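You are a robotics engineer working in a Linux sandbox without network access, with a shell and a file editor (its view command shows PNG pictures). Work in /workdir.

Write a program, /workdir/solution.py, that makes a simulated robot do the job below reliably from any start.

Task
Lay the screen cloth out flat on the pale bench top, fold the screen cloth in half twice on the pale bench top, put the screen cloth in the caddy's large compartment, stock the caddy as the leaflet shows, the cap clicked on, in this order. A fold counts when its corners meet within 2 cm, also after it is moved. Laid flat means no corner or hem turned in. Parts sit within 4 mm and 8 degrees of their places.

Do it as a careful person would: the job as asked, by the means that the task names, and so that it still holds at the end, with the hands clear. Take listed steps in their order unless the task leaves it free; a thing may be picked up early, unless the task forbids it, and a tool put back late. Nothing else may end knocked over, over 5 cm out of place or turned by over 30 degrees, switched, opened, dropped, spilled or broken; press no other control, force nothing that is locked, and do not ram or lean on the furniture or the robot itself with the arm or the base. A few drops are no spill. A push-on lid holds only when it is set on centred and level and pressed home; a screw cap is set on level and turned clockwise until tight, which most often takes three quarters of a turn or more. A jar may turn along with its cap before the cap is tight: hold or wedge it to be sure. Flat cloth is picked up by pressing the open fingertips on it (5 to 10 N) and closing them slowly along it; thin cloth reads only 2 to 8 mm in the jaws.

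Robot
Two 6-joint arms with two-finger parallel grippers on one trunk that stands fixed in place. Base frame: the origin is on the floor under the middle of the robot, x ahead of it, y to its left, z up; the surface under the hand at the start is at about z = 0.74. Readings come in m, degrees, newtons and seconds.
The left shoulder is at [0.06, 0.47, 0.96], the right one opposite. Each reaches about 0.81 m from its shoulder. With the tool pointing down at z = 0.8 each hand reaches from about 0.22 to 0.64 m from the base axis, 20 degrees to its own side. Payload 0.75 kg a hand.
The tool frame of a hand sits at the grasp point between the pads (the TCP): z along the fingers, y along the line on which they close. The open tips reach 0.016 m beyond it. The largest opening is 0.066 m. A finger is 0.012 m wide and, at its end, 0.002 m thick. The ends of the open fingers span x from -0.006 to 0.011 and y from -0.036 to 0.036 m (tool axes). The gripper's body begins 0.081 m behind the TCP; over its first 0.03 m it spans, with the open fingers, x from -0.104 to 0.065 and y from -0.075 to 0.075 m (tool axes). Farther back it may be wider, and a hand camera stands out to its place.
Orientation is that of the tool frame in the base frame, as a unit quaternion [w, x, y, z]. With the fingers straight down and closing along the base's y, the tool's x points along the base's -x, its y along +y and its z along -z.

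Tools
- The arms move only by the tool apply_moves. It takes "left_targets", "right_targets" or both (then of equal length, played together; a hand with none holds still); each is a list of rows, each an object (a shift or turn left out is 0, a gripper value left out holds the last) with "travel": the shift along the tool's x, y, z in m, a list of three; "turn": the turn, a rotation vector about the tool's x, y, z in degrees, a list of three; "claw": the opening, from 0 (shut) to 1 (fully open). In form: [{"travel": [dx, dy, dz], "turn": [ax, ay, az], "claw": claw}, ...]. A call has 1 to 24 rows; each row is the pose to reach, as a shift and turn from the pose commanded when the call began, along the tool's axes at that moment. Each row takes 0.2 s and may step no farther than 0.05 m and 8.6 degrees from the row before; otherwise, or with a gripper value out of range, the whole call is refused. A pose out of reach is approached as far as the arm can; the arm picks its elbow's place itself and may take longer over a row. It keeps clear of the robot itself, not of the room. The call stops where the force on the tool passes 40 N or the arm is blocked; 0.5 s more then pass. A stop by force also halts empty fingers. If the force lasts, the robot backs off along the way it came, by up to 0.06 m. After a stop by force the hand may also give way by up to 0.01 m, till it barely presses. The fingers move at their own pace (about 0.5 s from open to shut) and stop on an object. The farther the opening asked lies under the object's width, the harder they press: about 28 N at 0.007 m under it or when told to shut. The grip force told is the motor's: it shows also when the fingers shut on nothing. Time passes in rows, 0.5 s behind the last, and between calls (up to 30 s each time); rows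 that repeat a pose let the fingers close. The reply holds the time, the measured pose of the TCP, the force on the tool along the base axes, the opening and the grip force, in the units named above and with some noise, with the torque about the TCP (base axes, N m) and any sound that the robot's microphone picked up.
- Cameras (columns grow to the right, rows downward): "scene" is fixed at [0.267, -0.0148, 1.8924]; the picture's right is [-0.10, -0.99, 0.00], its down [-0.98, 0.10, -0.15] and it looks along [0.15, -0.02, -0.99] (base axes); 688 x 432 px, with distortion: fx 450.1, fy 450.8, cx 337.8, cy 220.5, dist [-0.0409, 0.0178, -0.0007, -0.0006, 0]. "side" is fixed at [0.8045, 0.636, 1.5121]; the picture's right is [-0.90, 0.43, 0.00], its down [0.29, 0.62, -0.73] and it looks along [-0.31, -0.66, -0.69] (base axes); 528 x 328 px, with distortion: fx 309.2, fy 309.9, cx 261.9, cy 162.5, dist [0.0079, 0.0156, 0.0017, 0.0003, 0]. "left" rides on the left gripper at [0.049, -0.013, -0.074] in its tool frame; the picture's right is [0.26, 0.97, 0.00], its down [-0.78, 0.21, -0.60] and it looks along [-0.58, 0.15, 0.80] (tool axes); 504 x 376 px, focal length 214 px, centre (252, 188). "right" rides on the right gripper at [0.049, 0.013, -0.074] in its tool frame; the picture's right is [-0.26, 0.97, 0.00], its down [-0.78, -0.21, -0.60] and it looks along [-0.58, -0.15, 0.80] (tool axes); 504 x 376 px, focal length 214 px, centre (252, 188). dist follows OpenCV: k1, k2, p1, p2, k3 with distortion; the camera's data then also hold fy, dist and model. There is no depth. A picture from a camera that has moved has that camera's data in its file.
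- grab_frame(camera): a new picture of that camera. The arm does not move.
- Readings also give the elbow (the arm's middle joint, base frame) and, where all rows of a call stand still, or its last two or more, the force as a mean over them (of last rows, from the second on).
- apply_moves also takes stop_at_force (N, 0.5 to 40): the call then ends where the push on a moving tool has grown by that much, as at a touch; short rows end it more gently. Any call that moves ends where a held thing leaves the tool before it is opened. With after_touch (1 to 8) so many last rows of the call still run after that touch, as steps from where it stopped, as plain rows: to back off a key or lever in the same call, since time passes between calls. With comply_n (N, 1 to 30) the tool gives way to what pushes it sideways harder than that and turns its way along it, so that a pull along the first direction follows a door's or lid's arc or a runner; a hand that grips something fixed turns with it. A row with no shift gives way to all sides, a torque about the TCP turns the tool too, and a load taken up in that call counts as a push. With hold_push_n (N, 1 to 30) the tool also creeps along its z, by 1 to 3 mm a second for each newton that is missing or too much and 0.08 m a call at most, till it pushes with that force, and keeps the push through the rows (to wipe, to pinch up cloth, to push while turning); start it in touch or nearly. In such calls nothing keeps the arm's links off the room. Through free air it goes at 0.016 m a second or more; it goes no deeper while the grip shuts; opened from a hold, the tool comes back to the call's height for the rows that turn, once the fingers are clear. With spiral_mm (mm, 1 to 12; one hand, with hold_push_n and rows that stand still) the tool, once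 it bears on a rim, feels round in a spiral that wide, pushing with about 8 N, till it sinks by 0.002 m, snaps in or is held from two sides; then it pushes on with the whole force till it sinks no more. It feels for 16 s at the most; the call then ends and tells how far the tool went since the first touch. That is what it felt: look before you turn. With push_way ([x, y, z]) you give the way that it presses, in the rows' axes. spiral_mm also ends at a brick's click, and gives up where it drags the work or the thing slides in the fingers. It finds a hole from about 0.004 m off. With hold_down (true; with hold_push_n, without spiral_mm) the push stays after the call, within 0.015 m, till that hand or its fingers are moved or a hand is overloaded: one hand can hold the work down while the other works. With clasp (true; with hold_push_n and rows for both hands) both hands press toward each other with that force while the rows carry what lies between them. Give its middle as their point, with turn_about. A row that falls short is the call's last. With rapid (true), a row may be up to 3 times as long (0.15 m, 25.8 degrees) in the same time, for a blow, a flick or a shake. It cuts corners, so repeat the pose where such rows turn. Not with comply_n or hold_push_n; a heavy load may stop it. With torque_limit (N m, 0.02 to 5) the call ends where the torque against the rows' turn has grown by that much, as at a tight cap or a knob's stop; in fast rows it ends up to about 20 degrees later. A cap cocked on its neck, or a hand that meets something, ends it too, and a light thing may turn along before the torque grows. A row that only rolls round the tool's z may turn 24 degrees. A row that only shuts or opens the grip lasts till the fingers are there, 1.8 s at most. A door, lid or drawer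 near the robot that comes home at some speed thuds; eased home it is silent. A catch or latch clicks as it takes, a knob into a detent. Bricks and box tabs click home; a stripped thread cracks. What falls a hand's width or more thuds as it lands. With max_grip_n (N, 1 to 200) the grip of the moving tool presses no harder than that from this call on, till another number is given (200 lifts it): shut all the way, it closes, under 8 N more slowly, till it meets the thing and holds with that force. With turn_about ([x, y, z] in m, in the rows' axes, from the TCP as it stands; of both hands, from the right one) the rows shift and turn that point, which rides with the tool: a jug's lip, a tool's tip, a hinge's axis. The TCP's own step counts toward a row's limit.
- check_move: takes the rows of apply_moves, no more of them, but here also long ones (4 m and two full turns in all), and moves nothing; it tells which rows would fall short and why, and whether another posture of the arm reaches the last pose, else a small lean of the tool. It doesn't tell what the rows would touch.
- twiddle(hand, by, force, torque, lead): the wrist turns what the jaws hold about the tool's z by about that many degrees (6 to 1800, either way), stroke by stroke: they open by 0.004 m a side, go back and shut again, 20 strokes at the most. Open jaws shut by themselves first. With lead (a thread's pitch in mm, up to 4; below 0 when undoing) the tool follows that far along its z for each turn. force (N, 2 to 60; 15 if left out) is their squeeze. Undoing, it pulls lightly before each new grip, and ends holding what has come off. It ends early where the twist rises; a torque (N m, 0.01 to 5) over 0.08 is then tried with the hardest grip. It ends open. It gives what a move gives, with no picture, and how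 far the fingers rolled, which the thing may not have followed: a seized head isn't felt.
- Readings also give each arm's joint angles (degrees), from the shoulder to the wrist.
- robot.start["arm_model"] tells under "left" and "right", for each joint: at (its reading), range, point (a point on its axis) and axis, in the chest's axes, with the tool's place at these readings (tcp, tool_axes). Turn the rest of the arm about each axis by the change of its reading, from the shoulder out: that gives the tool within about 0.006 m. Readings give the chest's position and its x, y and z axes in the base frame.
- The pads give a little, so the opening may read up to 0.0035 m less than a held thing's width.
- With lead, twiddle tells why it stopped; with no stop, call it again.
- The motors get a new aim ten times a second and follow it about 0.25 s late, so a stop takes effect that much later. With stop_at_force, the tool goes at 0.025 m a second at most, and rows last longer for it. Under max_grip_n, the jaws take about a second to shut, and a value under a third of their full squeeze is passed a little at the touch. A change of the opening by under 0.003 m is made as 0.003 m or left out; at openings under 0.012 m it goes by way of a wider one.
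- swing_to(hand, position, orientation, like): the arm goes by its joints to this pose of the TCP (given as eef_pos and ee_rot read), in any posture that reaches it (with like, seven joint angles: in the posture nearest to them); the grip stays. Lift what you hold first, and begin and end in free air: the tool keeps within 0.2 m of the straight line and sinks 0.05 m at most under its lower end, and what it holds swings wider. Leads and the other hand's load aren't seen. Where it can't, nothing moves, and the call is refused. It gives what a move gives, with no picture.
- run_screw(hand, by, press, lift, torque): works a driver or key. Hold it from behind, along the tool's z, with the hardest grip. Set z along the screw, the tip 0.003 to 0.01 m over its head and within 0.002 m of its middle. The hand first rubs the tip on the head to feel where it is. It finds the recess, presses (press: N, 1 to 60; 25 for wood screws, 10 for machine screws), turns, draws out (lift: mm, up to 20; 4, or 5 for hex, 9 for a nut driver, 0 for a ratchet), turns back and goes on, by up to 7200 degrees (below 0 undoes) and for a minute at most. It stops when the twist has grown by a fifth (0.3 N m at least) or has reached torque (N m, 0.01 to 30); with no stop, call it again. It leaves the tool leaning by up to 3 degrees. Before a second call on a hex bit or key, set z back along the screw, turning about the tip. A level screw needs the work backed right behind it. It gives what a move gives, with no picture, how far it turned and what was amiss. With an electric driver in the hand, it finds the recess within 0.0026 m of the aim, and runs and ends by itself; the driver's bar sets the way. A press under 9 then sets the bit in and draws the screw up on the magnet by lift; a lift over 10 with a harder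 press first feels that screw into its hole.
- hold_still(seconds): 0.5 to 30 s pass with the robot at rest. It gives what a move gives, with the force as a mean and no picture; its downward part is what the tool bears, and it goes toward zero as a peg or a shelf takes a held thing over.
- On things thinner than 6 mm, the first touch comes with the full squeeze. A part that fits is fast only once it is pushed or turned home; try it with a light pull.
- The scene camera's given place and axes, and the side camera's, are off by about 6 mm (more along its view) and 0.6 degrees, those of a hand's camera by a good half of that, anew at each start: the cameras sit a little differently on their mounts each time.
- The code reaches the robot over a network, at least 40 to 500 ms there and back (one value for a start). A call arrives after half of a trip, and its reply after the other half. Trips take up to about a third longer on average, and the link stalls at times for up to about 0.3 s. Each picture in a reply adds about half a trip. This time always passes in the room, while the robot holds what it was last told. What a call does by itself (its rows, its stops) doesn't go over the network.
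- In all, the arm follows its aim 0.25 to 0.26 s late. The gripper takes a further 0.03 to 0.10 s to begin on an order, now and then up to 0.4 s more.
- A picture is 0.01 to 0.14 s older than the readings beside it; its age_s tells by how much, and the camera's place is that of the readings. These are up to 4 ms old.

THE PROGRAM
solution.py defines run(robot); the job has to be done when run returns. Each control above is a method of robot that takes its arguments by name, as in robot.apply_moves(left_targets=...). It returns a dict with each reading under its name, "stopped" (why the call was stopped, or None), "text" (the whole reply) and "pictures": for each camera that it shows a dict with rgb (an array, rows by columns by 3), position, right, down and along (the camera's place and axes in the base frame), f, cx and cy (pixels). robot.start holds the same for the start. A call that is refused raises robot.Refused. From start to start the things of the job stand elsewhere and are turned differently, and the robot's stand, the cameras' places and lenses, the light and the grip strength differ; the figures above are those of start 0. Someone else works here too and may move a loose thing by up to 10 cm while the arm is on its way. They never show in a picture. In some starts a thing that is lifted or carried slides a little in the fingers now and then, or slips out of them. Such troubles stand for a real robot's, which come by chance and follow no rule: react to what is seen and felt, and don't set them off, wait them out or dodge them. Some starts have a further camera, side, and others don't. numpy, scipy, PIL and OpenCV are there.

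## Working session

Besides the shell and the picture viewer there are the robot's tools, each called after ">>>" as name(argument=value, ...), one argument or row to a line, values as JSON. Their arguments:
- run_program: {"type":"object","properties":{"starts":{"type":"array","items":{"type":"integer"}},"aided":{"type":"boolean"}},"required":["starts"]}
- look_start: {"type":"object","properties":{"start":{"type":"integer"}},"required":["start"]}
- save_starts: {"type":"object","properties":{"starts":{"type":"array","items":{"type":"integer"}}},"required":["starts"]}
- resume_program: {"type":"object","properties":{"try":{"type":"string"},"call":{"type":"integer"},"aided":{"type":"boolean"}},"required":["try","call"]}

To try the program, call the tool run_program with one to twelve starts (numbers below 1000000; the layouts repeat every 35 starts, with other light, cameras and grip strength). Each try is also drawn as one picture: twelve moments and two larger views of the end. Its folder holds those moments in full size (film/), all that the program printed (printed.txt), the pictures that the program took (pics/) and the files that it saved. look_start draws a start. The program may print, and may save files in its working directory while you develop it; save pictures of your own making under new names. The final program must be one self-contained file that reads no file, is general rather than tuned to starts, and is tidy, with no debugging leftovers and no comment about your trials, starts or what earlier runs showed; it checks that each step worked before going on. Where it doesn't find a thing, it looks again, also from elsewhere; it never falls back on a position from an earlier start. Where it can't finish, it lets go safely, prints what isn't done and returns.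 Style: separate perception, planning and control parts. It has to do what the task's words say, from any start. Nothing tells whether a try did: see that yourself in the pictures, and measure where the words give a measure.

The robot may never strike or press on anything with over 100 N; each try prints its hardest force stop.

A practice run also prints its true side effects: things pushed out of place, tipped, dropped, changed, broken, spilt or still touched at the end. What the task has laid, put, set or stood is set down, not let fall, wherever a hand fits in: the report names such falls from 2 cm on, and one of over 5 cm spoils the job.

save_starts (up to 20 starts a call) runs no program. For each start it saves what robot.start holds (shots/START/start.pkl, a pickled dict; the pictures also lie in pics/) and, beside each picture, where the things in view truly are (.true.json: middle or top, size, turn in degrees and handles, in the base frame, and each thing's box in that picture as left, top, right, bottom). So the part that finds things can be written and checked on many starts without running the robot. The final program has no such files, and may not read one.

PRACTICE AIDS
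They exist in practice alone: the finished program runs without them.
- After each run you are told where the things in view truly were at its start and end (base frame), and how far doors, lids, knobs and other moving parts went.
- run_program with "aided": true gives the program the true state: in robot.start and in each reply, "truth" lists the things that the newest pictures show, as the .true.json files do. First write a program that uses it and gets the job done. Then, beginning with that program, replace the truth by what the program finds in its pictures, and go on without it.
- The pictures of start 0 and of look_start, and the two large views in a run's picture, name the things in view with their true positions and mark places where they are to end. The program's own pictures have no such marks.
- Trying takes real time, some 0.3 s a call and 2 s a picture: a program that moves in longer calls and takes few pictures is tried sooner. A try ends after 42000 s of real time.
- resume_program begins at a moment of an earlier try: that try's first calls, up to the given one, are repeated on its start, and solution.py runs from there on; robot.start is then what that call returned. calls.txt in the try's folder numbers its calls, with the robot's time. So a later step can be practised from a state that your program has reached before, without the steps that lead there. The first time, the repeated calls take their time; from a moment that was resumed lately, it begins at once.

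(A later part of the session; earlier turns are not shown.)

```bash
cd /workdir; cat src/24_bench.py src/60_setup.py src/70_run.py src/00_head.py; cat dev/off.py dev/a94.py dev/dbg.py dev/t14.py dev/t15.py dev/t13.py dev/build.py
```

```text
# ======================================================================================
# Perception: the caddy's sockets, and what is known of the bench
# ======================================================================================

BENCH_WIDTH, WIDTH_IN_USE = 1.24, 1.06      # leads lie along the right end
LINING = 0.004                    # the floors of the tray and the caddy lie this high above the bench
TRAY = Solid(np.zeros(2), BENCH_Z + 0.018, half=(0.04, 0.125))
CADDY = Solid(np.zeros(2), BENCH_Z + 0.036, half=(0.14, 0.106))
COMPARTMENT = Solid(np.array([-0.036, 0.0]), BENCH_Z + LINING, half=(0.1, 0.101))
SOCKETS = {     # from left to right as the leaflet has them: place in the caddy, height and middle radius of the rim
    BOTTLE: ((0.103, 0.0762), 0.0357, 0.021), BRUSH: ((0.103, 0.0282), 0.0357, 0.0103),
    TUBE: ((0.103, -0.0148), 0.0357, 0.0155), BULB: ((0.103, -0.072), 0.0252, 0.0175)}
TRUNK = [Solid(np.zeros(2), 0.843, half=(0.16, 0.284)), Solid(np.zeros(2), 0.808, half=(0.189, 0.5)),
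         *(Solid(SHOULDER[side][:2], 0.885, 0.121) for side in SIDES)]      # what the arms keep clear of by themselves
COLLAR = 0.103                    # the height on the bottle of the collar over which the cap goes
CAP_SEAT = 0.0925                 # the height on the bottle of the cap's lower edge when it is on


def rim_points(caddy, part, wider=0.0):
    place, height, radius = SOCKETS[part]
    circle = np.array([direction(angle) for angle in range(0, 360, 8)])
    return at_height(caddy.place(place) + (radius + wider) * circle, BENCH_Z + height + caddy.top - CADDY.top)


def rim_in_view(view, caddy, part):
    """Which points of a socket's rim the picture shows."""
    pixels = view.project(rim_points(caddy, part))
    return view.inside(pixels, 3) & (sample(view.hidden, pixels) == 0)


def fit_sockets(view, caddy, part, empty):
    """The caddy moved to where the empty sockets' rims shine, one of them best; and how clearly that one shows.
    Where several rims are in view, their spacing also tells how far below the camera they are."""
    shade, middle = np.log(blur(view.rgb.mean(2), 0.6) + 4), rim_points(caddy, part).mean(0)
    slope = (middle - view.pose.place)[:2] / (middle - view.pose.place)[2]

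    def moved(x, y, rise=0.0, turn=0.0):
        place = middle[:2] + [x, y] + rise * slope + rot_z(turn)[:2, :2] @ (caddy.middle - middle[:2])
        return replace(caddy, middle=place, top=caddy.top + rise, yaw=caddy.yaw + turn)

    def shine(box, which):
        hole, inner, outer, beside = (sample(shade, view.project(rim_points(box, which, wider)))
                                      for wider in (-0.0022, -0.0008, 0.0008, 0.0022))
        steps = (inner - hole).clip(-0.1, 0.3) + (outer - beside).clip(-0.1, 0.3)
        return (steps * rim_in_view(view, box, which)).mean()

    all_shine = lambda x: sum(shine(moved(*x), which) for which in [part, *empty])
    fit = max(itertools.product(np.arange(-0.015, 0.0151, 0.0015), repeat=2), key=all_shine)
    fit = climb(lambda x: shine(moved(*x), part), fit, [0.001, 0.001])
    if sum(rim_in_view(view, moved(*fit), which).mean() > 0.6 for which in empty) > 1:
        rises = np.arange(-0.006, 0.0061, 0.002) + CADDY.top - caddy.top
        fit = climb(all_shine, max(([*fit, rise, turn] for rise in rises for turn in (-1, 0, 1)), key=all_shine), [0.0005, 0.0005, 0.001, 0.5])
    return moved(*fit), shine(moved(*fit), part)


class Bench:
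    """What is known of the bench top and the things on it."""

    def __init__(self, scene):
        self.corner = find_bench_corner(scene)
        self.scene = self.tray = self.caddy = self.cloth = None
        self.fold_faces = None                              # the direction from the cloth's middle to its last fold
        self.fold_leeway = 0.0                              # by how much the measures of the folded cloth may be too large
        self.top_rise = self.tip_spread = 0.0               # of its corners: how high the top one stands, how far they lie apart
        self.berth = 0.045                                  # how far the parts are kept from the cloth
        self.loose, self.seated = {}, []
        self.failed = {part: [] for part in PARTS}          # the ways to handle each part that have not worked
        self.update(scene)

    def place(self, back, right):
        """The point so far behind the bench's front edge and so far from its left edge."""
        return self.corner + [back, -right]

    def floor_at(self, places):
        """The height on which a part would rest; 0 off the part of the bench that is in use."""
        places = np.asarray(places)[..., :2]
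        in_use = (abs(places - self.place(0.23, WIDTH_IN_USE / 2)) < [0.23, WIDTH_IN_USE / 2]).all(-1)
        lined = sum(box.beside(places) < 0 for box in (self.tray, self.caddy) if box)
        return in_use * (BENCH_Z + LINING * lined)

    def compartment(self):
        return replace(COMPARTMENT, middle=self.caddy.place(COMPARTMENT.middle), yaw=self.caddy.yaw)

    def seat(self, part):
        """The part in its place in the caddy."""
        foot = at_height(self.caddy.place(SOCKETS[BOTTLE if part is CAP else part][0]), BENCH_Z + LINING + self.caddy.top - CADDY.top)
        return Sighting(part, foot + (part is CAP) * CAP_SEAT * UP, UP)

    def without_seated(self, view, but=None):
        for part in self.seated:
            view = view if part is but else hide(view, self.seat(part), margin=4)
        return view

    def in_seat(self, view, part):
        """The part, if a picture from close by shows it in its place. The cap may sit cocked until it is pressed home."""
        seat, slack = self.seat(part), 2.5 if part is CAP else 1
        seen = fit_seated(self.without_seated(view, but=part) if part is not CAP else view, seat, CADDY.top)
        log('in_seat', part.name, mm(seen.middle - seat.middle), 'tilt %.1f score %.2f' % (seen.tilt, seen.score), true_part(RIG[0], part))  #D
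        shot(view, 'seat', seen.pieces())  #D
        in_place = length(seen.middle - seat.middle) < 0.007 * slack and seen.tilt < 7 * slack
        return seen if in_place and seen.score > part.crisp else None

    def work_area(self, margin=0.0):
        """The part of the bench that the work on the cloth needs."""
        return Solid(self.place(0.25, 0.68), 0, margin, (0.3, 0.34))

    def in_the_way(self):
        """The loose parts that stand in the work area or by the cloth."""
        near_cloth = lambda sighting: self.cloth is not None and self.cloth.depth(sighting.balls()).max() > -self.berth
        return [part for part, sighting in self.loose.items() if (part is not BRUSH or not self.tray.beside(sighting.foot) < 0)
                and (self.work_area().beside(sighting.middle) < 0 or near_cloth(sighting))]

    def note_caddy(self, caddy):
        self.caddy = replace(caddy, yaw=wrap(caddy.yaw, 180))

    def update_boxes(self, view, only_missing=False):
        """Look for the caddy and the tray. The slim brush is too faint from afar, but its ring is on the tray."""
        tray, caddy = find_box(view, TRAY, "tray", self.floor_at), find_box(view, CADDY, "grey", self.floor_at)
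        is_news = lambda seen, known: seen and (not known or not only_missing and length(seen.middle - known.middle) > 0.012)
        if is_news(caddy, self.caddy):
            self.note_caddy(caddy)
        if is_news(tray, self.tray):
            if not self.tray or BRUSH in self.loose and length(self.loose[BRUSH].foot[:2] - self.tray.middle) < 0.02:
                self.loose[BRUSH] = resting(BRUSH, tray.middle, BENCH_Z + LINING)
            self.tray = tray

    def update(self, scene):
        """Take in a picture of the scene camera."""
        self.update_boxes(scene)
        self.scene, self.cloth = scene, see_cloth(scene, self.floor_at)
        wanted = [part for part in PARTS if part is not BRUSH and part not in self.seated]
        self.loose.update(find_parts(self.without_seated(scene), self.floor_at, wanted, self.loose, least=0.2))

    def update_from_hand(self, view, part):
        """Look for a part in a picture of a hand's camera."""
        wanted = [other for other in ([BOTTLE] if part is CAP else []) + [part] if other not in self.seated]
        found = find_parts(self.without_seated(view), self.floor_at, wanted, self.loose, least=0.33)
        for q, f in found.items(): log('hand sees', q.name, mm(f.foot), 'tilt %.0f col %.2f crisp %.2f' % (f.tilt, f.score, crispness(view, f, 2)), true_part(RIG[0], q))  #D
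        self.loose.update(found)
        return found.get(part)

    def fixtures(self):
        """The robot's trunk, the leaflet that leans away at the back, the wall on the right, and the leads."""
        back = [Solid(self.place(depth + 0.3, BENCH_WIDTH / 2), BENCH_Z + top, half=(0.3, BENCH_WIDTH / 2))
                for depth, top in ((0.475, 0.07), (0.51, 0.15), (0.55, 0.3))]
        return TRUNK + back + [Solid(self.place(0.3, BENCH_WIDTH + 0.3), 2.0, half=(1.0, 0.3)),
                               Solid(self.place(0.45, 1.15), BENCH_Z + 0.012, half=(0.21, 0.07))]

    def caddy_solids(self):
        caddy = self.caddy
        return caddy.hollow(BENCH_Z + LINING) + [Solid(caddy.place((0.0655, 0)), caddy.top, 0.0015, (0, caddy.half[1]), caddy.yaw)] + [
            Solid(caddy.place(place), BENCH_Z + height, radius + 0.001) for place, height, radius in SOCKETS.values()]

    def standing(self, without=()):
        sightings = [sighting for sighting in (*self.loose.values(), *map(self.seat, self.seated)) if sighting.part not in without]
        return [solid for sighting in sightings for solid in sighting.solids()]

    def solids(self, without=()):
        return self.fixtures() + self.tray.hollow(BENCH_Z + LINING) + self.caddy_solids() + self.standing(without)


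# ======================================================================================
# The job: getting ready
# ======================================================================================

SURVEY_POSES = {        # azimuth, reach, height, lean, twist
    "left": [(58, 0.42, 0.97, 0, -20), (48, 0.54, 0.95, 0, 30), (45, 0.62, 0.94, 25, -30), (35, 0.48, 0.94, -10, -60),
             (20, 0.42, 0.94, 0, 60), (25, 0.32, 0.95, 10, 0), (60, 0.56, 0.94, 20, -70), (38, 0.46, 0.98, -15, 70)],
    "right": [(50, 0.40, 0.97, 0, -20), (48, 0.54, 0.95, 0, 30), (45, 0.62, 0.94, 25, -30), (28, 0.52, 0.92, -10, -50),
              (10, 0.50, 0.92, 0, 60), (25, 0.32, 0.92, 10, 0), (30, 0.56, 0.90, 15, -70), (35, 0.44, 0.96, -15, 70)]}


def get_ready(rig):
    """Clear the scene camera's view and calibrate the cameras and arms on the bench top."""
    for side in SIDES:
        here = rig.arms[side].pose
        rig.swing(side, Pose(at_height(here.place, max(here.place[2], 1.0)), hand_axes(0)))
    rig.travel({side: stowed(side) for side in SIDES}, openings={side: FULL_OPENING for side in SIDES})
    scene, views = rig.look("scene", 3), {side: [] for side in SIDES}
    given = scene.pose
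    for attempt in range(2):
        for side in SIDES:
            for azimuth, reach, z, lean, twist in SURVEY_POSES[side]:
                rig.travel({side: polar_pose(side, azimuth - 6 * attempt, reach - 0.04 * attempt, z, lean, twist)})
                views[side].append(rig.look(side))
            rig.travel({side: stowed(side)})
        scene.pose, errors = given, {side: ArmErrors(side) for side in SIDES}
        misfit = calibrate(scene, views, errors)
        if misfit < 6:
            rig.scene_pose = scene.pose
            for side in SIDES:
                rig.arms[side].errors = errors[side]
            return scene
    raise Trouble("the cameras could not be calibrated on the bench top")


# ======================================================================================
# The job: from start to end
# ======================================================================================

def still_to_do(bench, done):
    """What is not done, in words."""
    return ([name for name, _, _ in CLOTH_STEPS if name not in done]
            + [f"put the {part.name} in its place" for part in STOCKING_ORDER if not bench or part not in bench.seated])


def wind_down(rig, bench):
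    """Set down whatever is still held and take the hands away."""
    try:
        if bench:
            put_down_anyhow(rig, bench)
        rig.stow(*SIDES)
    except Trouble as trouble:
        print(f"The hands could not be taken away: {trouble}.")


def run(robot):
    rig, bench, done = Rig(robot), None, []
    rig = begin(robot)  #D
    try:
        bench = find_bench(rig, get_ready(rig))
        checkpoint(rig, 'ready')  #D
        for part in PARTS:
            search(rig, bench, part)
        put_cloth_away(rig, bench, done)
        stock_caddy(rig, bench)
        look_at_cloth(rig, bench)
        if not lies_in_caddy(bench, leeway=0.006):
            done.pop()
    except Trouble as trouble:
        log('TROUBLE', traceback.format_exc())  #D
        print(f"Stopped: {trouble}.")
        wind_down(rig, bench)
    left = still_to_do(bench, done)
    log('END', left, 'real %.0f' % (time.time() - T0))  #D
    print(f"Not done: {'; '.join(left)}." if left else "The job is done.")
"""Spread and fold the screen cloth, put it in the caddy, and stock the caddy.

The file has five parts: geometry, perception, planning, control and the job.
Lengths are in metres, angles in degrees unless a name or a comment says otherwise.
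"""
import copy
import itertools
from contextlib import suppress
from dataclasses import dataclass, field, replace
from functools import partial

import cv2
import numpy as np
from scipy import ndimage
from scipy.optimize import least_squares, minimize
from scipy.spatial.distance import cdist
from scipy.spatial.transform import Rotation

BENCH_Z = 0.74
SIDES = ("left", "right")
UP = np.array([0.0, 0.0, 1.0])


class Trouble(Exception):
    """A step could not be done."""


class Mishap(Trouble):
    """Something went wrong that a fresh look and another try may mend."""
from dry import *
import json,glob,pickle
from PIL import Image
np.set_printoptions(precision=1,suppress=True,linewidth=200)
S.log=lambda *a:None; S.shot=lambda *a,**k:None
def scene(d,n):
    rgb=np.mean([np.array(Image.open('%s/pics/%03d_scene.png'%(d,k)).convert('RGB')) for k in (n,n+1)],0,dtype=np.float32)
    v=S.View({**json.load(open('%s/pics/%03d_scene.json'%(d,n))),'rgb':rgb}); v.pose=S.Pose(*pickle.load(open(d+'/ready.pkl','rb'))['scene']); return v
def surveys(d):
    N=sorted(int(f.split('/')[-1].split('_')[0]) for f in glob.glob(d+'/pics/*_scene.png')); return [n for n in N if n+1 in N and n-1 not in N]
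def errors(d):
    E={s:S.ArmErrors(s) for s in S.SIDES}
    for s in E: E[s].values=pickle.load(open(d+'/ready.pkl','rb'))['arms'][s]['e']
    return E
from off import *
d='/workdir/runs/114_start504'; b=None
for n in surveys(d):
    v=scene(d,n)
    if b is None: b=S.Bench(v)
    else: b.update(v)
    t=b.loose.get(S.TUBE); print(n,t and (1000*t.middle,round(t.tilt),round(S.heading(t.axis)),round(t.score,2)))
    if n==371:
        b.seated=[S.BOTTLE,S.CAP]; [b.loose.pop(p,0) for p in b.seated]
        for lean,yaw in ((38,75),(45,90),(52,90),(38,105)):
            pose=S.grasp_pose(b.loose[S.BRUSH],yaw,lean); way=[S.Pose(p,pose.axes) for p in np.linspace(pose.place,S.drawn_back(pose).place,5)]
            print(lean,yaw,[[round(1000*S.clearance(S.hand_balls(w,.038),x.solids())) for w in way] for x in (t,S.resting(S.TUBE,np.array([.295,.08]),.744))])
import pickle, time, os, traceback
from PIL import Image
np.set_printoptions(precision=4, suppress=True, linewidth=250)
T0=time.time(); NP=[0]; RIG=[None]; TRUTH={}
def mm(a): return np.round(1000*np.asarray(a,float),1).tolist()
def log(*a):
    r=RIG[0]
    with open('log.txt','a') as f: print('[%d t%.0f]'%(r.robot.n,r.reply['t']) if r else '',*a,file=f)
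def thing(rig,name): return TRUTH.get(name)
def true_part(rig,part):
    t=TRUTH.get(part.name)
    return 'TRUE(%s foot %.1f tilt %s%s)'%(mm(t['centre'][:2]),1000*t['foot_top_z'][0],t['tilt'],'' if t['n']==rig.robot.n else ' old') if t else 'TRUE?'
def shot(view,tag,pieces=(),k=1):
    im=np.ascontiguousarray(np.clip(view.rgb,0,255).astype(np.uint8))
    for P,c in pieces: cv2.polylines(im,[cv2.convexHull((view.project(P).clip(-2000,2000)*16).astype(np.int32))],True,(255,0,255),1,cv2.LINE_AA,4)
    Image.fromarray(im).save('s%03d_%s.jpg'%(RIG[0].robot.n,tag),quality=92)
def pack(v): return dict(rgb=np.clip(v.rgb+0.5,0,255).astype(np.uint8),place=v.pose.place,axes=v.pose.axes,focal=v.focal,centre=v.centre,dist=v.distortion,hidden=v.hidden)
def state(rig):
    return dict(scene=(rig.scene_pose.place,rig.scene_pose.axes),arms={s:dict(e=a.errors.values,cmd=(a.command.place,a.command.axes),aim=a.aim,way=a.way,trim=a.trim,opening=a.opening) for s,a in rig.arms.items()})
def load_state(rig,name):
    d=pickle.load(open(name,'rb')); rig.scene_pose=Pose(*d['scene'])
    for s,a in rig.arms.items():
        v=d['arms'][s]; a.errors.values=v['e']; a.command=Pose(*v['cmd']); a.aim=v['aim']; a.way=v['way']; a.trim=v['trim']; a.opening=v['opening']; a.in_step=True
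    rig.robot.n=d['n']; return d
class Counted:
    def __init__(s,robot,base=0): s._r=robot; s.n=base; s.start=robot.start; s.Refused=robot.Refused; s.note(robot.start)
    def note(s,r):
        for t in r.get('truth') or []: TRUTH[t['name']]={**t,'n':s.n}
    def __getattr__(s,k):
        f=getattr(s._r,k)
        def g(**kw):
            r=f(**kw); s.n+=1; s.note(r); L=r['text'].split('\n'); i=[j for j,l in enumerate(L) if l.startswith('chest axes')]
            note=[l for l in L[i[0]+1:] if not l.startswith('stops so far')] if i else []
            if note or r.get('stopped'): log('NOTE',k,' | '.join(note)[:400],'STOPPED',r.get('stopped'),{a:b for a,b in r.items() if 'sound' in a or 'hear' in a})
            return r
        return g
def begin(robot,path=None):
    rig=RIG[0]=Rig(Counted(robot))
    if path: rig.extra=load_state(rig,'/workdir/runs/'+path)
    return rig
def checkpoint(rig,name,**extra):
    rig.take(rig.robot.hold_still(seconds=0.5))
    pickle.dump({**state(rig),'n':rig.robot.n,**extra},open(name+'.pkl','wb')); log('CHECKPOINT',name,'real %.0f'%(time.time()-T0))
def top_view(view,marks=(),lo=(0.2,-0.6),hi=(0.75,0.5),cell=0.0015,outline=None):
    g=Grid(np.array(lo),np.array(hi),cell); im=np.clip(cv2.remap(view.rgb.astype(np.float32),g.pixels(view),None,cv2.INTER_CUBIC),0,255).astype(np.uint8)
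    if outline is not None: cv2.polylines(im,[(g.index(outline.points)[:,::-1]*16).astype(np.int32)],True,(0,0,255),1,cv2.LINE_AA,4)
    for k,m in enumerate(marks):
        p=tuple(int(v) for v in g.index(np.array(m))[::-1]); cv2.circle(im,p,3,(255,0,0),1); cv2.putText(im,str(k),(p[0]+4,p[1]-4),0,.4,(255,0,0),1)
    return im
def top(rig,tag,view=None,extra=(),**kw):
    view=view or rig.look('scene'); c=TRUTH.get('screen cloth') or {}
    Image.fromarray(top_view(view,list(c.get('own_corners',[]))+list(extra),**kw)).save('s%03d_%s_top.jpg'%(rig.robot.n,tag),quality=92)
    return view
def keep(view,tag,h=None):
    rig=RIG[0]; d=dict(view=pack(view),truth={k:v for k,v in TRUTH.items()},n=rig.robot.n)
    if h is not None:
        hand=h.arm.pose; g=h.held.carried(h.grip,hand)
        d.update(part=h.part.name,side=h.side,hand=(hand.place,hand.axes),guess=(g.foot,g.axis),width=h.arm.width,seated=[p.name for p in h.bench.seated],caddy=(h.bench.caddy.middle,h.bench.caddy.yaw))
    pickle.dump(d,open('k%03d_%s.pkl'%(rig.robot.n,tag),'wb'))
def tc():
    t=TRUTH.get('screen cloth'); return np.array(t['own_corners'])
def clog(tag):
    t=TRUTH.get('screen cloth')
    if t: C=tc(); log(tag,'corners',np.round(C*1000).astype(int).tolist(),'gaps',np.round(1000*length(C[:,None]-C[None])[np.triu_indices(4,1)]).astype(int).tolist(),'open',t['lies_open'],'top',t['top_z'],'' if t['n']==RIG[0].robot.n else 'old')
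def csnap(scene,bench,tag,extra=()):
    rig=RIG[0]; o=bench.cloth; clog(tag)
    if o is None: return
    l,b=o.sides(); log(tag,'area %.3f'%(o.area/CLOTH_SIDE**2),'sides',mm(l),'bulge',mm(b),'miss',mm(-o.depth(o.full_corners())),'FLAT' if lies_flat(o) else '')
    top(rig,tag,scene,lo=bench.place(-0.02,1.04),hi=bench.place(0.46,0.08),cell=0.0016)
    pickle.dump(dict(view=pack(scene),outline=o.points,truth=dict(TRUTH),held=np.array(extra),corner=bench.corner,tray=(bench.tray.middle,bench.tray.yaw),caddy=(bench.caddy.middle,bench.caddy.yaw)),open('c%03d_%s.pkl'%(rig.robot.n,tag),'wb'))
FILM=[]
def film(rig,tag,cams):
    if tag in FILM:
        for c in cams:
            try: shot(rig.look(c),tag+'_'+c[0])
            except rig.robot.Refused: pass
        clog(tag)
def rejoin(robot,path,n):
    rig=begin(robot,path); rig.robot.n=n
    for s in SIDES: rig.arms[s].lost_command(); rig.arms[s].opening=rig.arms[s].width; rig.resume(s)
    return rig
SNAPS=itertools.count()
def stage_hook(rig,bench,k): checkpoint(rig,'st%d_%d'%(k,rig.robot.n+1),faces=bench.fold_faces)
def layers(bench,order):
    C=tc()*1000; m,inw=bench.cloth.side_facing(bench.fold_faces); m=m*1000; rt=np.array([inw[1],-inw[0]])
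    log('LAYERS u',np.round((C[order,:2]-m)@inw).astype(int),'v',np.round((C[order,:2]-m)@rt).astype(int),'z',np.round(C[order,2]-740).astype(int),'max %.0f'%length(C[:,None]-C[None]).max(),'top',TRUTH['screen cloth']['top_z'],'share %.2f'%(4*bench.cloth.share),mm(bench.cloth.box()))
def layer_order():
    C=tc(); r=np.argsort(C[:,1]); R=sorted(r[:2],key=lambda i:C[i,2]); L=sorted(r[2:],key=lambda i:C[i,2]); return [R[1],R[0],L[0],L[1]]
def mid_hook(bench): pass
USE_TRUTH=[False]
def rise_hook(rig,bench,view,corner,yaw,seen):
    shot(view,'peek'); z=None; i=None
    if 'screen cloth' in TRUTH:
        C=tc(); m=length(C[:,:2]-corner)<0.06; z=C[m,2]-BENCH_Z; i=(corner-C[m,:2])@direction(yaw)
    log('RISE',mm(seen.rise),'true',None if z is None else mm(z),'pointed','%s%s'%('P' if seen.pointed else 'b','S' if seen.shaded else 'l'),'in',None if i is None else mm(i),'lack',mm(-bench.cloth.depth(corner)[0]),'yaw %.0f share %.2f'%(yaw,bench.cloth.share))
    pickle.dump(dict(view=pack(view),truth=dict(TRUTH),outline=bench.cloth.points,corner=corner,out=direction(yaw),scene=rig.scene_pose.place,sview=pack(bench.scene)),open('p%03d.pkl'%rig.robot.n,'wb'))

def lee(o): return round(1000*next((l for l in np.arange(-0.009,0.03,0.0005) if lies_folded(o,2,l)),0.099),1)

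LOOKED=[None]
_see_spread=see_spread
def see_spread(view,corner,way):
    if RIG[0]: pickle.dump(dict(views={'top':pack(view)},truth=dict(TRUTH),corner=corner,sview=pack(view)),open('v%04d.pkl'%RIG[0].robot.n,'wb'))
    return _see_spread(view,corner,way)
_in=Bench.in_seat
def in_seat(self,view,part):
    rig=RIG[0]
    pickle.dump(dict(view=pack(view),joints=view.joints,truth=dict(TRUTH),part=part.name,seated=[p.name for p in self.seated],caddy=(self.caddy.middle,self.caddy.yaw,self.caddy.top)),open('q%04d.pkl'%rig.robot.n,'wb'))
    return _in(self,view,part)
Bench.in_seat=in_seat
def put_cloth_away(rig,bench,done): done+= [n for n,_,_ in CLOTH_STEPS]
def lies_in_caddy(*a,**k): return True
_run=run
def run(robot):
    try: _run(robot)
    except Exception: log(traceback.format_exc())
    log('real',time.time()-T0)
_gets=Handler.gets_down
def gets_down(self,rim,depth):
    ok=_gets(self,rim,depth)
    if depth==0.009:
        self.count=getattr(self,'count',0)+1
        log('TRIAL',self.part.name,self.count,ok)
        if self.count<(5 if self.part is CAP else 2): return False
    return ok
Handler.gets_down=gets_down
_sink=Handler.sink
OLDN=list(NUDGES)
def sink(self,*a):
    NUDGES[:]=[(0,0)]*(4 if self.part is CAP else 1)+OLDN
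    return _sink(self,*a)
Handler.sink=sink
class Enough(Exception): pass
FILM+=['ridge']; CAP_T=3200
ORDER=[None]
def f1(rig,bench):
    grips=needed(plan_first_fold(rig.errors,bench))[0]; key,tw=bar_between(grips); F=tc()
    r=np.argsort(F[:,:2]@direction(key[3])); f=lambda i:F[i,:2]@direction(key[3]+90); o=sorted(r[:2],key=f)+sorted(r[2:],key=f)   # Lb Lt Rb Rt
    ORDER[0]=[o[3],o[2],o[0],o[1]]; log('FLATZ',mm(F[ORDER[0],2]-BENCH_Z),'bar',round(key[3])); fold_once(rig,bench)
def mid_hook(bench): layers(bench,ORDER[0]); LAST[0]=bench.cloth
def q(k):
    def g(bench):
        if LAST[0] is not bench.cloth: layers(bench,ORDER[0])
        LAST[0]=bench.cloth; return OLD[k][2](bench)
    return g
OLD=list(CLOTH_STEPS); LAST=[None]
for k in (1,2,3,4): CLOTH_STEPS[k]=(OLD[k][0],f1 if k==1 else OLD[k][1],q(k))
_spread=spread_once
def spread_once(rig,*a):
    if rig.reply['t']>CAP_T: raise Enough()
    return _spread(rig,*a)
_run=run
def run(robot):
    try: _run(robot)
    except Exception: log(traceback.format_exc())
    log('real',time.time()-T0)
import glob,sys,os
def source(skip=()):
    return ''.join(open(f).read() for f in sorted(glob.glob('/workdir/src/*.py')))
if __name__=='__main__':
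    s=source()
    if len(sys.argv)==1: pass
    open('/workdir/dev/lib.py','w').write(s)
    if 'final' in sys.argv: s=''.join(l for l in s.splitlines(True) if not l.rstrip().endswith('#D')); s=s.replace('except Mishap as mishap:','except Mishap:'); sys.argv.remove('final')
    for e in sys.argv[1:]: s+='\n\n'+open(e).read()
    open('/workdir/solution.py','w').write(s)
    compile(s,'solution.py','exec')
```

```bash
cd /workdir/dev; cat dry.py; sed -n 1,140p ../src/10_geometry.py | grep -n "class View" ; grep -n "class View" -A62 ../src/10_geometry.py; ls ../runs/114_start504/pics | head -80; head -30 ../runs/114_start504/log.txt | cut -c1-250
```

```text
# kinematic stand-in for catching bugs: imports /workdir/solution.py
import sys,os,importlib.util,numpy as np
os.makedirs('/tmp/dry',exist_ok=True); os.chdir('/tmp/dry'); open('log.txt','w').close()
sp=importlib.util.spec_from_file_location('S','/workdir/solution.py'); S=importlib.util.module_from_spec(sp); sys.modules['S']=S; sp.loader.exec_module(S)
class Fake:
    class Refused(Exception): pass
    def __init__(s):
        s.p={k:S.stowed(k) for k in S.SIDES}; s.w={k:0.066 for k in S.SIDES}; s.t=0; s.C=[[0.28,0.03,0.741],[0.574,0.03,0.741],[0.574,-0.264,0.741],[0.28,-0.264,0.741]]; s.start=s.r()
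    def r(s):
        d=dict(t=s.t,stopped=None,text='',truth=[dict(name='screen cloth',own_corners=s.C,top_z=0.75,lies_open=1)])
        for k in S.SIDES:
            p=S.forward(k,S.RIG[0].arms[k].aim) if S.RIG[0] and S.RIG[0].robot._r is s else s.p[k]
            d.update({k+'_eef_pos':p.place.tolist(),k+'_ee_rot':S.quaternion(p.axes),k+'_gripper_width':max(s.w[k],0.0032),k+'_contact_force':[0,0,0]})
        return d
    def apply_moves(s,**kw):
        for k in S.SIDES:
            rows=kw.get(k+'_targets')
            if rows:
                assert len(rows)<=24; n=len(rows)
                for r in rows: s.w[k]=r.get('claw',s.w[k]/0.066)*0.066
        s.t+=0.2*n+0.9; return s.r()
    def swing_to(s,**kw): s.t+=1.5; return s.r()
    def hold_still(s,seconds): s.t+=seconds; return s.r()
    def grab_frame(s,camera):
        p=S.stowed('left'); a=p.axes@S.CAMERA_AXES['left']
        return {**s.r(),'pictures':{camera:dict(rgb=np.zeros((376,504,3),np.uint8),position=p.place,right=a[:,0],down=a[:,1],along=a[:,2],f=214,cx=252,cy=188)}}
def bench_at(dx=0,dy=0):
    b=S.Bench.__new__(S.Bench); b.corner=np.array([0.25+dx,0.48+dy]); b.tray=S.replace(S.TRAY,middle=np.array([0.33+dx,0.18+dy])); b.caddy=S.replace(S.CADDY,middle=np.array([0.5+dx,-0.435+dy])); b.cloth=None
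    b.loose={S.BRUSH:S.resting(S.BRUSH,b.tray.middle,0.744)}; b.seated=[]; b.berth=0.045; b.failed={p:[] for p in S.PARTS}; b.fold_faces=None; return b
def rect(m,way,l,w): return S.Outline(np.array(m)+np.array([[l/2,w/2],[-l/2,w/2],[-l/2,-w/2],[l/2,-w/2]])@S.rot_z(way)[:2,:2].T)
_cf=S.Arm.command_for
def cf(a,pose):
    r=S.reach_left(a.errors,pose)
    if not r>=0: S.log('OUT OF REACH',a.side,S.mm(pose.tip),r)
    return _cf(a,pose)
S.Arm.command_for=cf
S.bear_down=lambda *a,**k:None
def make():
    S.RIG[0]=None; rig=S.begin(Fake()); rig.scene_pose=S.stowed('left')
    for a in rig.arms.values(): a.in_step=True
    return rig
199:class View:
200-    """A picture with its camera's lens and pose."""
201-
202-    def __init__(self, picture):
203-        self.rgb = np.asarray(picture["rgb"])
204-        u, _, vt = np.linalg.svd(np.array([picture["right"], picture["down"], picture["along"]], float).T)
205-        self.pose = Pose(np.array(picture["position"], float), u @ vt)
206-        self.focal = np.array([picture["f"], picture.get("fy", picture["f"])], float)
207-        self.centre = np.array([picture["cx"], picture["cy"]], float) - 0.5
208-        self.distortion = np.array(picture.get("dist", np.zeros(5)), float)
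209-        self.hidden = np.zeros(self.rgb.shape[:2], bool)
210-        self.joints = None
211-        self.cache = {}
212-
213-    def without(self, mask):
214-        """The same picture with more of its pixels hidden."""
215-        view = copy.copy(self)
216-        view.hidden = self.hidden | mask
217-        view.cache = {key: self.cache[key] for key in ("tints", "distances") if key in self.cache}
218-        return view
219-
220-    def unmasked(self):
221-        view = self.without(False)
222-        view.hidden = np.zeros_like(self.hidden)
223-        return view
224-
225-    def distort(self, xy):
226-        if not self.distortion.any():
227-            return xy
228-        k1, k2, p1, p2, k3 = self.distortion
229-        x, y = xy[..., 0], xy[..., 1]
230-        r2 = x * x + y * y
231-        k = 1 + r2 * (k1 + r2 * (k2 + r2 * k3))
232-        return np.stack([x * k + 2 * p1 * x * y + p2 * (r2 + 2 * x * x),
233-                         y * k + p1 * (r2 + 2 * y * y) + 2 * p2 * x * y], -1)
234-
235-    def project(self, points, pose=None):
236-        """Pixels of points; what lies behind the camera lands far outside the picture."""
237-        local = (pose or self.pose).local(points)
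238-        xy = local[..., :2] / np.maximum(local[..., 2:], 1e-3)
239-        pixels = self.distort(np.clip(xy, -1.8, 1.8)) * self.focal + self.centre
240-        return np.where(local[..., 2:] > 0.01, pixels, -1e3)
241-
242-    def rays(self, pixels):
243-        seen = (np.asarray(pixels, float) - self.centre) / self.focal
244-        xy = seen
245-        for _ in range(6):
246-            xy = xy + seen - self.distort(xy)
247-        return np.concatenate([xy, np.ones_like(xy[..., :1])], -1) @ self.pose.axes.T
248-
249-    def on_plane(self, pixels, z=BENCH_Z):
250-        rays = self.rays(pixels)
251-        return self.pose.place + rays * (z - self.pose.place[2]) / rays[..., 2:]
252-
253-    def inside(self, pixels, margin=0):
254-        size = np.array(self.rgb.shape[1::-1])
255-        return ((pixels >= margin) & (pixels <= size - 1 - margin)).all(-1)
256-
257-
258-class Grid:
259-    """A map of part of the bench seen from above: rows run along -x, columns along -y."""
260-
261-    def __init__(self, low, high, cell):
000_left.json
000_left.png
000_right.json
000_right.png
000_scene.json
000_scene.png
000_side.json
000_side.png
005_scene.json
005_scene.png
006_scene.json
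006_scene.png
007_scene.json
007_scene.png
009_left.json
009_left.png
012_left.json
012_left.png
014_left.json
014_left.png
017_left.json
017_left.png
021_left.json
021_left.png
023_left.json
023_left.png
026_left.json
026_left.png
030_left.json
030_left.png
034_right.json
034_right.png
036_right.json
036_right.png
039_right.json
039_right.png
041_right.json
041_right.png
044_right.json
044_right.png
046_right.json
046_right.png
049_right.json
049_right.png
053_right.json
053_right.png
057_scene.json
057_scene.png
058_scene.json
058_scene.png
061_left.json
061_left.png
063_left.json
063_left.png
066_left.json
066_left.png
068_left.json
068_left.png
072_right.json
072_right.png
074_right.json
074_right.png
076_right.json
076_right.png
079_right.json
079_right.png
081_scene.json
081_scene.png
082_scene.json
082_scene.png
084_left.json
084_left.png
090_left.json
090_left.png
094_left.json
094_left.png
097_left.json
097_left.png
108_left.json
108_left.png
[44 t102] CHECKPOINT ready real 140
[68 t143] hand sees screen cleaner [316.2, 346.8, 740.0] tilt 0 col 0.83 crisp 0.57 TRUE([312.0, 353.0] foot 740.0 tilt 0)
[68 t143] take screen cleaner left 12 315 300 seen ([316.2, 346.8, 740.0], 0, 0.83) TRUE([312.0, 353.0] foot 740.0 tilt 0)
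[71 t150] gripped 0.0345 TRUE([311.0, 353.0] foot 740.0 tilt 0)
[73 t152] inspect shift [-0.6, 0.3, 1.6] tilt 0.3 score 0.58 foot [316.1, 347.8, 782.3] w 0.0345 TRUE([311.0, 353.0] foot 783.0 tilt 0)
[76 t164] inspect shift [0.5, -0.2, -0.2] tilt 0.4 score 0.59 foot [341.4, -67.6, 782.4] w 0.0345 TRUE([341.0, -63.0] foot 783.0 tilt 0)
[78 t170] inspect shift [0.0, -0.0, 0.1] tilt 0.5 score 0.59 foot [342.1, -67.5, 753.7] w 0.0345 TRUE([342.0, -63.0] foot 755.0 tilt 0)
[80 t176] ease 0.008 [-0.4, 0.3, -2.4] err [ 0.06 -0.17 -0.13 -0.24  0.18  0.01] moved [-0.06 -0.03  0.9   0.04 -1.03 -0.06] way [-0.  -0.1  1.  -0.5 -1.   0.2] trim [ 0.   -0.11  0.   -0.25  0.   -0.04]
[81 t177] ease 0.005 [-0.5, 0.1, -1.2] err [-0.09 -0.2   0.17  0.17 -0.18 -0.27] moved [ 0.21 -0.02  0.38 -0.43 -0.27  0.35] way [ 0.7 -0.7  1.  -0.7 -1.   1. ] trim [-0.05  0.04  0.12 -0.03 -0.17 -0.05]
[82 t178] ease 0.0025 [-0.2, 0.6, -0.6] err [-0.02 -0.17  0.26  0.1  -0.39 -0.24] moved [-0.02 -0.06  0.47  0.06 -0.31  0.03] way [ 1.  -1.   1.  -0.9 -1.   1. ] trim [ 0.03  0.22 -0.04 -0.19 -0.    0.19]
[83 t179] ease 0.0 [-0.2, -0.4, 1.5] err [ 0.03  0.03  0.24 -0.2  -0.29  0.22] moved [ 0.   -0.23  0.55  0.28 -0.62 -0.4 ] way [ 1. -1.  1. -1. -1.  1.] trim [ 0.03  0.38 -0.27 -0.27  0.35  0.19]
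[85 t182] down [0.0, -0.5, 4.2] [-2.   5.   4.2] TRUE([344.0, -64.0] foot 740.0 tilt 1)
[88 t186] hand sees screen cleaner [344.1, -68.6, 740.0] tilt 0 col 0.83 crisp 0.58 TRUE([344.0, -64.0] foot 740.0 tilt 0)
[88 t186] set [344.0, -68.0, 740.0] TRUE([344.0, -64.0] foot 740.0 tilt 0)
[93 t198] hand sees screen cleaner [342.5, -66.3, 740.0] tilt 0 col 0.77 crisp 0.57 TRUE([344.0, -64.0] foot 740.0 tilt 0)
[93 t198] take screen cleaner right 0 60 15 seen ([342.5, -66.3, 740.0], 0, 0.77) TRUE([344.0, -64.0] foot 740.0 tilt 0)
[95 t203] gripped 0.0345 TRUE([344.0, -64.0] foot 740.0 tilt 0)
[97 t205] inspect shift [-0.6, -0.5, -0.1] tilt 0.3 score 0.59 foot [342.9, -66.3, 782.0] w 0.0343 TRUE([343.0, -64.0] foot 783.0 tilt 0)
[99 t216] inspect shift [0.1, -0.0, 0.4] tilt 0.1 score 0.61 foot [617.0, -406.0, 791.4] w 0.0343 TRUE([622.0, -400.0] foot 793.0 tilt 0)
[99 t216] socket [-0.8, -0.3] shine 0.53 share 1.00 [598.5, -364.3]
[101 t226] inspect shift [0.2, 0.1, 0.4] tilt 0.2 score 0.61 foot [597.8, -364.0, 786.7] w 0.0343 TRUE([602.0, -358.0] foot 788.0 tilt 0)
[103 t232] ease 0.008 [0.5, 0.7, 1.8] err [-0.13 -0.    0.37  0.19 -0.3  -0.25] moved [ 0.1  -0.01  0.3  -0.13 -0.4   0.02] way [-0.   0.2  1.  -1.  -1.  -0. ] trim [0. 0. 0. 0. 0. 0.]
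[104 t234] ease 0.005 [-0.9, -1.0, -3.3] err [ 0.01 -0.1  -0.47  0.17  0.41  0.36] moved [-0.2   0.06  1.5   0.02 -1.33 -0.66] way [-0.8 -0.3  1.  -1.  -1.  -0.8] trim [ 0.12  0.   -0.33 -0.17  0.27  0.22]
[105 t235] ease 0.0025 [-1.2, -0.6, -2.9] err [ 0.11 -0.2  -0.19 -0.2   0.02  0.32] moved [-0.15  0.08  0.26  0.37 -0.13 -0.02] way [-1.  -0.6  1.  -1.  -1.  -1. ] trim [ 0.1   0.09  0.07 -0.17 -0.09 -0.1 ]
[106 t236] ease 0.0 [0.3, -0.1, 0.7] err [ 0.07  0.29 -0.4  -0.16  0.43  0.27] moved [-0.01 -0.51  0.74 -0.04 -0.92  0.  ] way [-1.  -0.9  1.  -1.  -1.  -1. ] trim [ 0.    0.27  0.24  0.01 -0.11 -0.1 ]
[106 t236] aim [0.0, -0.0, 0.0]
[106 t236] above [0.5, 0.1, 3.2] TRUE([603.0, -359.0] foot 778.0 tilt 1)
[107 t237] sunk 0.009 [0.5, -0.8, -8.0] [-1.9 -0.4  1.6] TRUE([603.0, -359.0] foot 768.0 tilt 0)
[107 t237] TRIAL screen cleaner 1 True
[110 t240] inspect shift [0.1, -0.2, -0.1] tilt 0.2 score 0.61 foot [618.7, -410.5, 795.4] w 0.0343 TRUE([624.0, -405.0] foot 796.0 tilt 0)
```

```bash
cd /workdir/dev; cat z.py; cat ../runs/114_start504/pics/061_left.json; rm -f ../view/a.png; python3 z.py 3 '114_start504/pics/057_scene.png' '114_start504/pics/061_left.png' '114_start504/pics/063_left.png' '114_start504/pics/066_left.png' '114_start504/pics/068_left.png' '114_start504/pics/072_right.png'
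```

```text
# z.py cols file... : c*.pkl -> zoomed top view round the cloth with true corners; jpg as is
from a23 import *
from PIL import Image
import os
def zoomed(f,half=float(os.environ.get("H",0.17))):
    cell=half/189
    b,V,d=loadc(f); m=b.cloth.middle; g=Grid(m-half,m+half,cell)
    im=np.clip(cv2.remap(V.rgb.astype(np.float32),g.pixels(V,BENCH_Z+0.005),None,cv2.INTER_CUBIC),0,255).astype(np.uint8)
    for k,c in enumerate(d['truth'].get('screen cloth',{}).get('own_corners',[])):
        p=tuple(int(v) for v in g.index(np.array(c))[::-1]); cv2.circle(im,p,3,(255,0,0),1); cv2.putText(im,str(k),(p[0]+4,p[1]-4+10*(k%2)),0,.4,(255,0,0),1)
    return im
cols=int(sys.argv[1]); ims=[]
for pat in sys.argv[2:]:
    for f in sorted(glob.glob('/workdir/runs/'+pat)):
        im=zoomed(f) if f.endswith('.pkl') else np.array(Image.open(f).convert('RGB'))
        s=min(376/im.shape[0],504/im.shape[1]); im=cv2.resize(im,None,fx=s,fy=s,interpolation=cv2.INTER_AREA)
        cv2.putText(im,'/'.join(f.split('/')[-2:])[:-4],(3,12),0,.42,(0,0,255),1); ims.append(im)
rows=[]
for i in range(0,len(ims),cols):
    rows.append(np.hstack([np.pad(x,((0,378-x.shape[0]),(0,2),(0,0))) for x in ims[i:i+cols]]))
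W=max(r.shape[1] for r in rows); os.makedirs('/workdir/view',exist_ok=True)
Image.fromarray(np.vstack([np.pad(r,((0,0),(0,W-r.shape[1]),(0,0))) for r in rows])).save('/workdir/view/a.png')
{"position": [0.3376, 0.4368, 1.0456], "right": [-0.1789, 0.9837, 0.0202], "down": [0.8063, 0.1348, 0.5759], "along": [0.5639, 0.1193, -0.8172], "f": 213.7, "cx": 252.0, "cy": 188.0, "age_s": 0.1}
```

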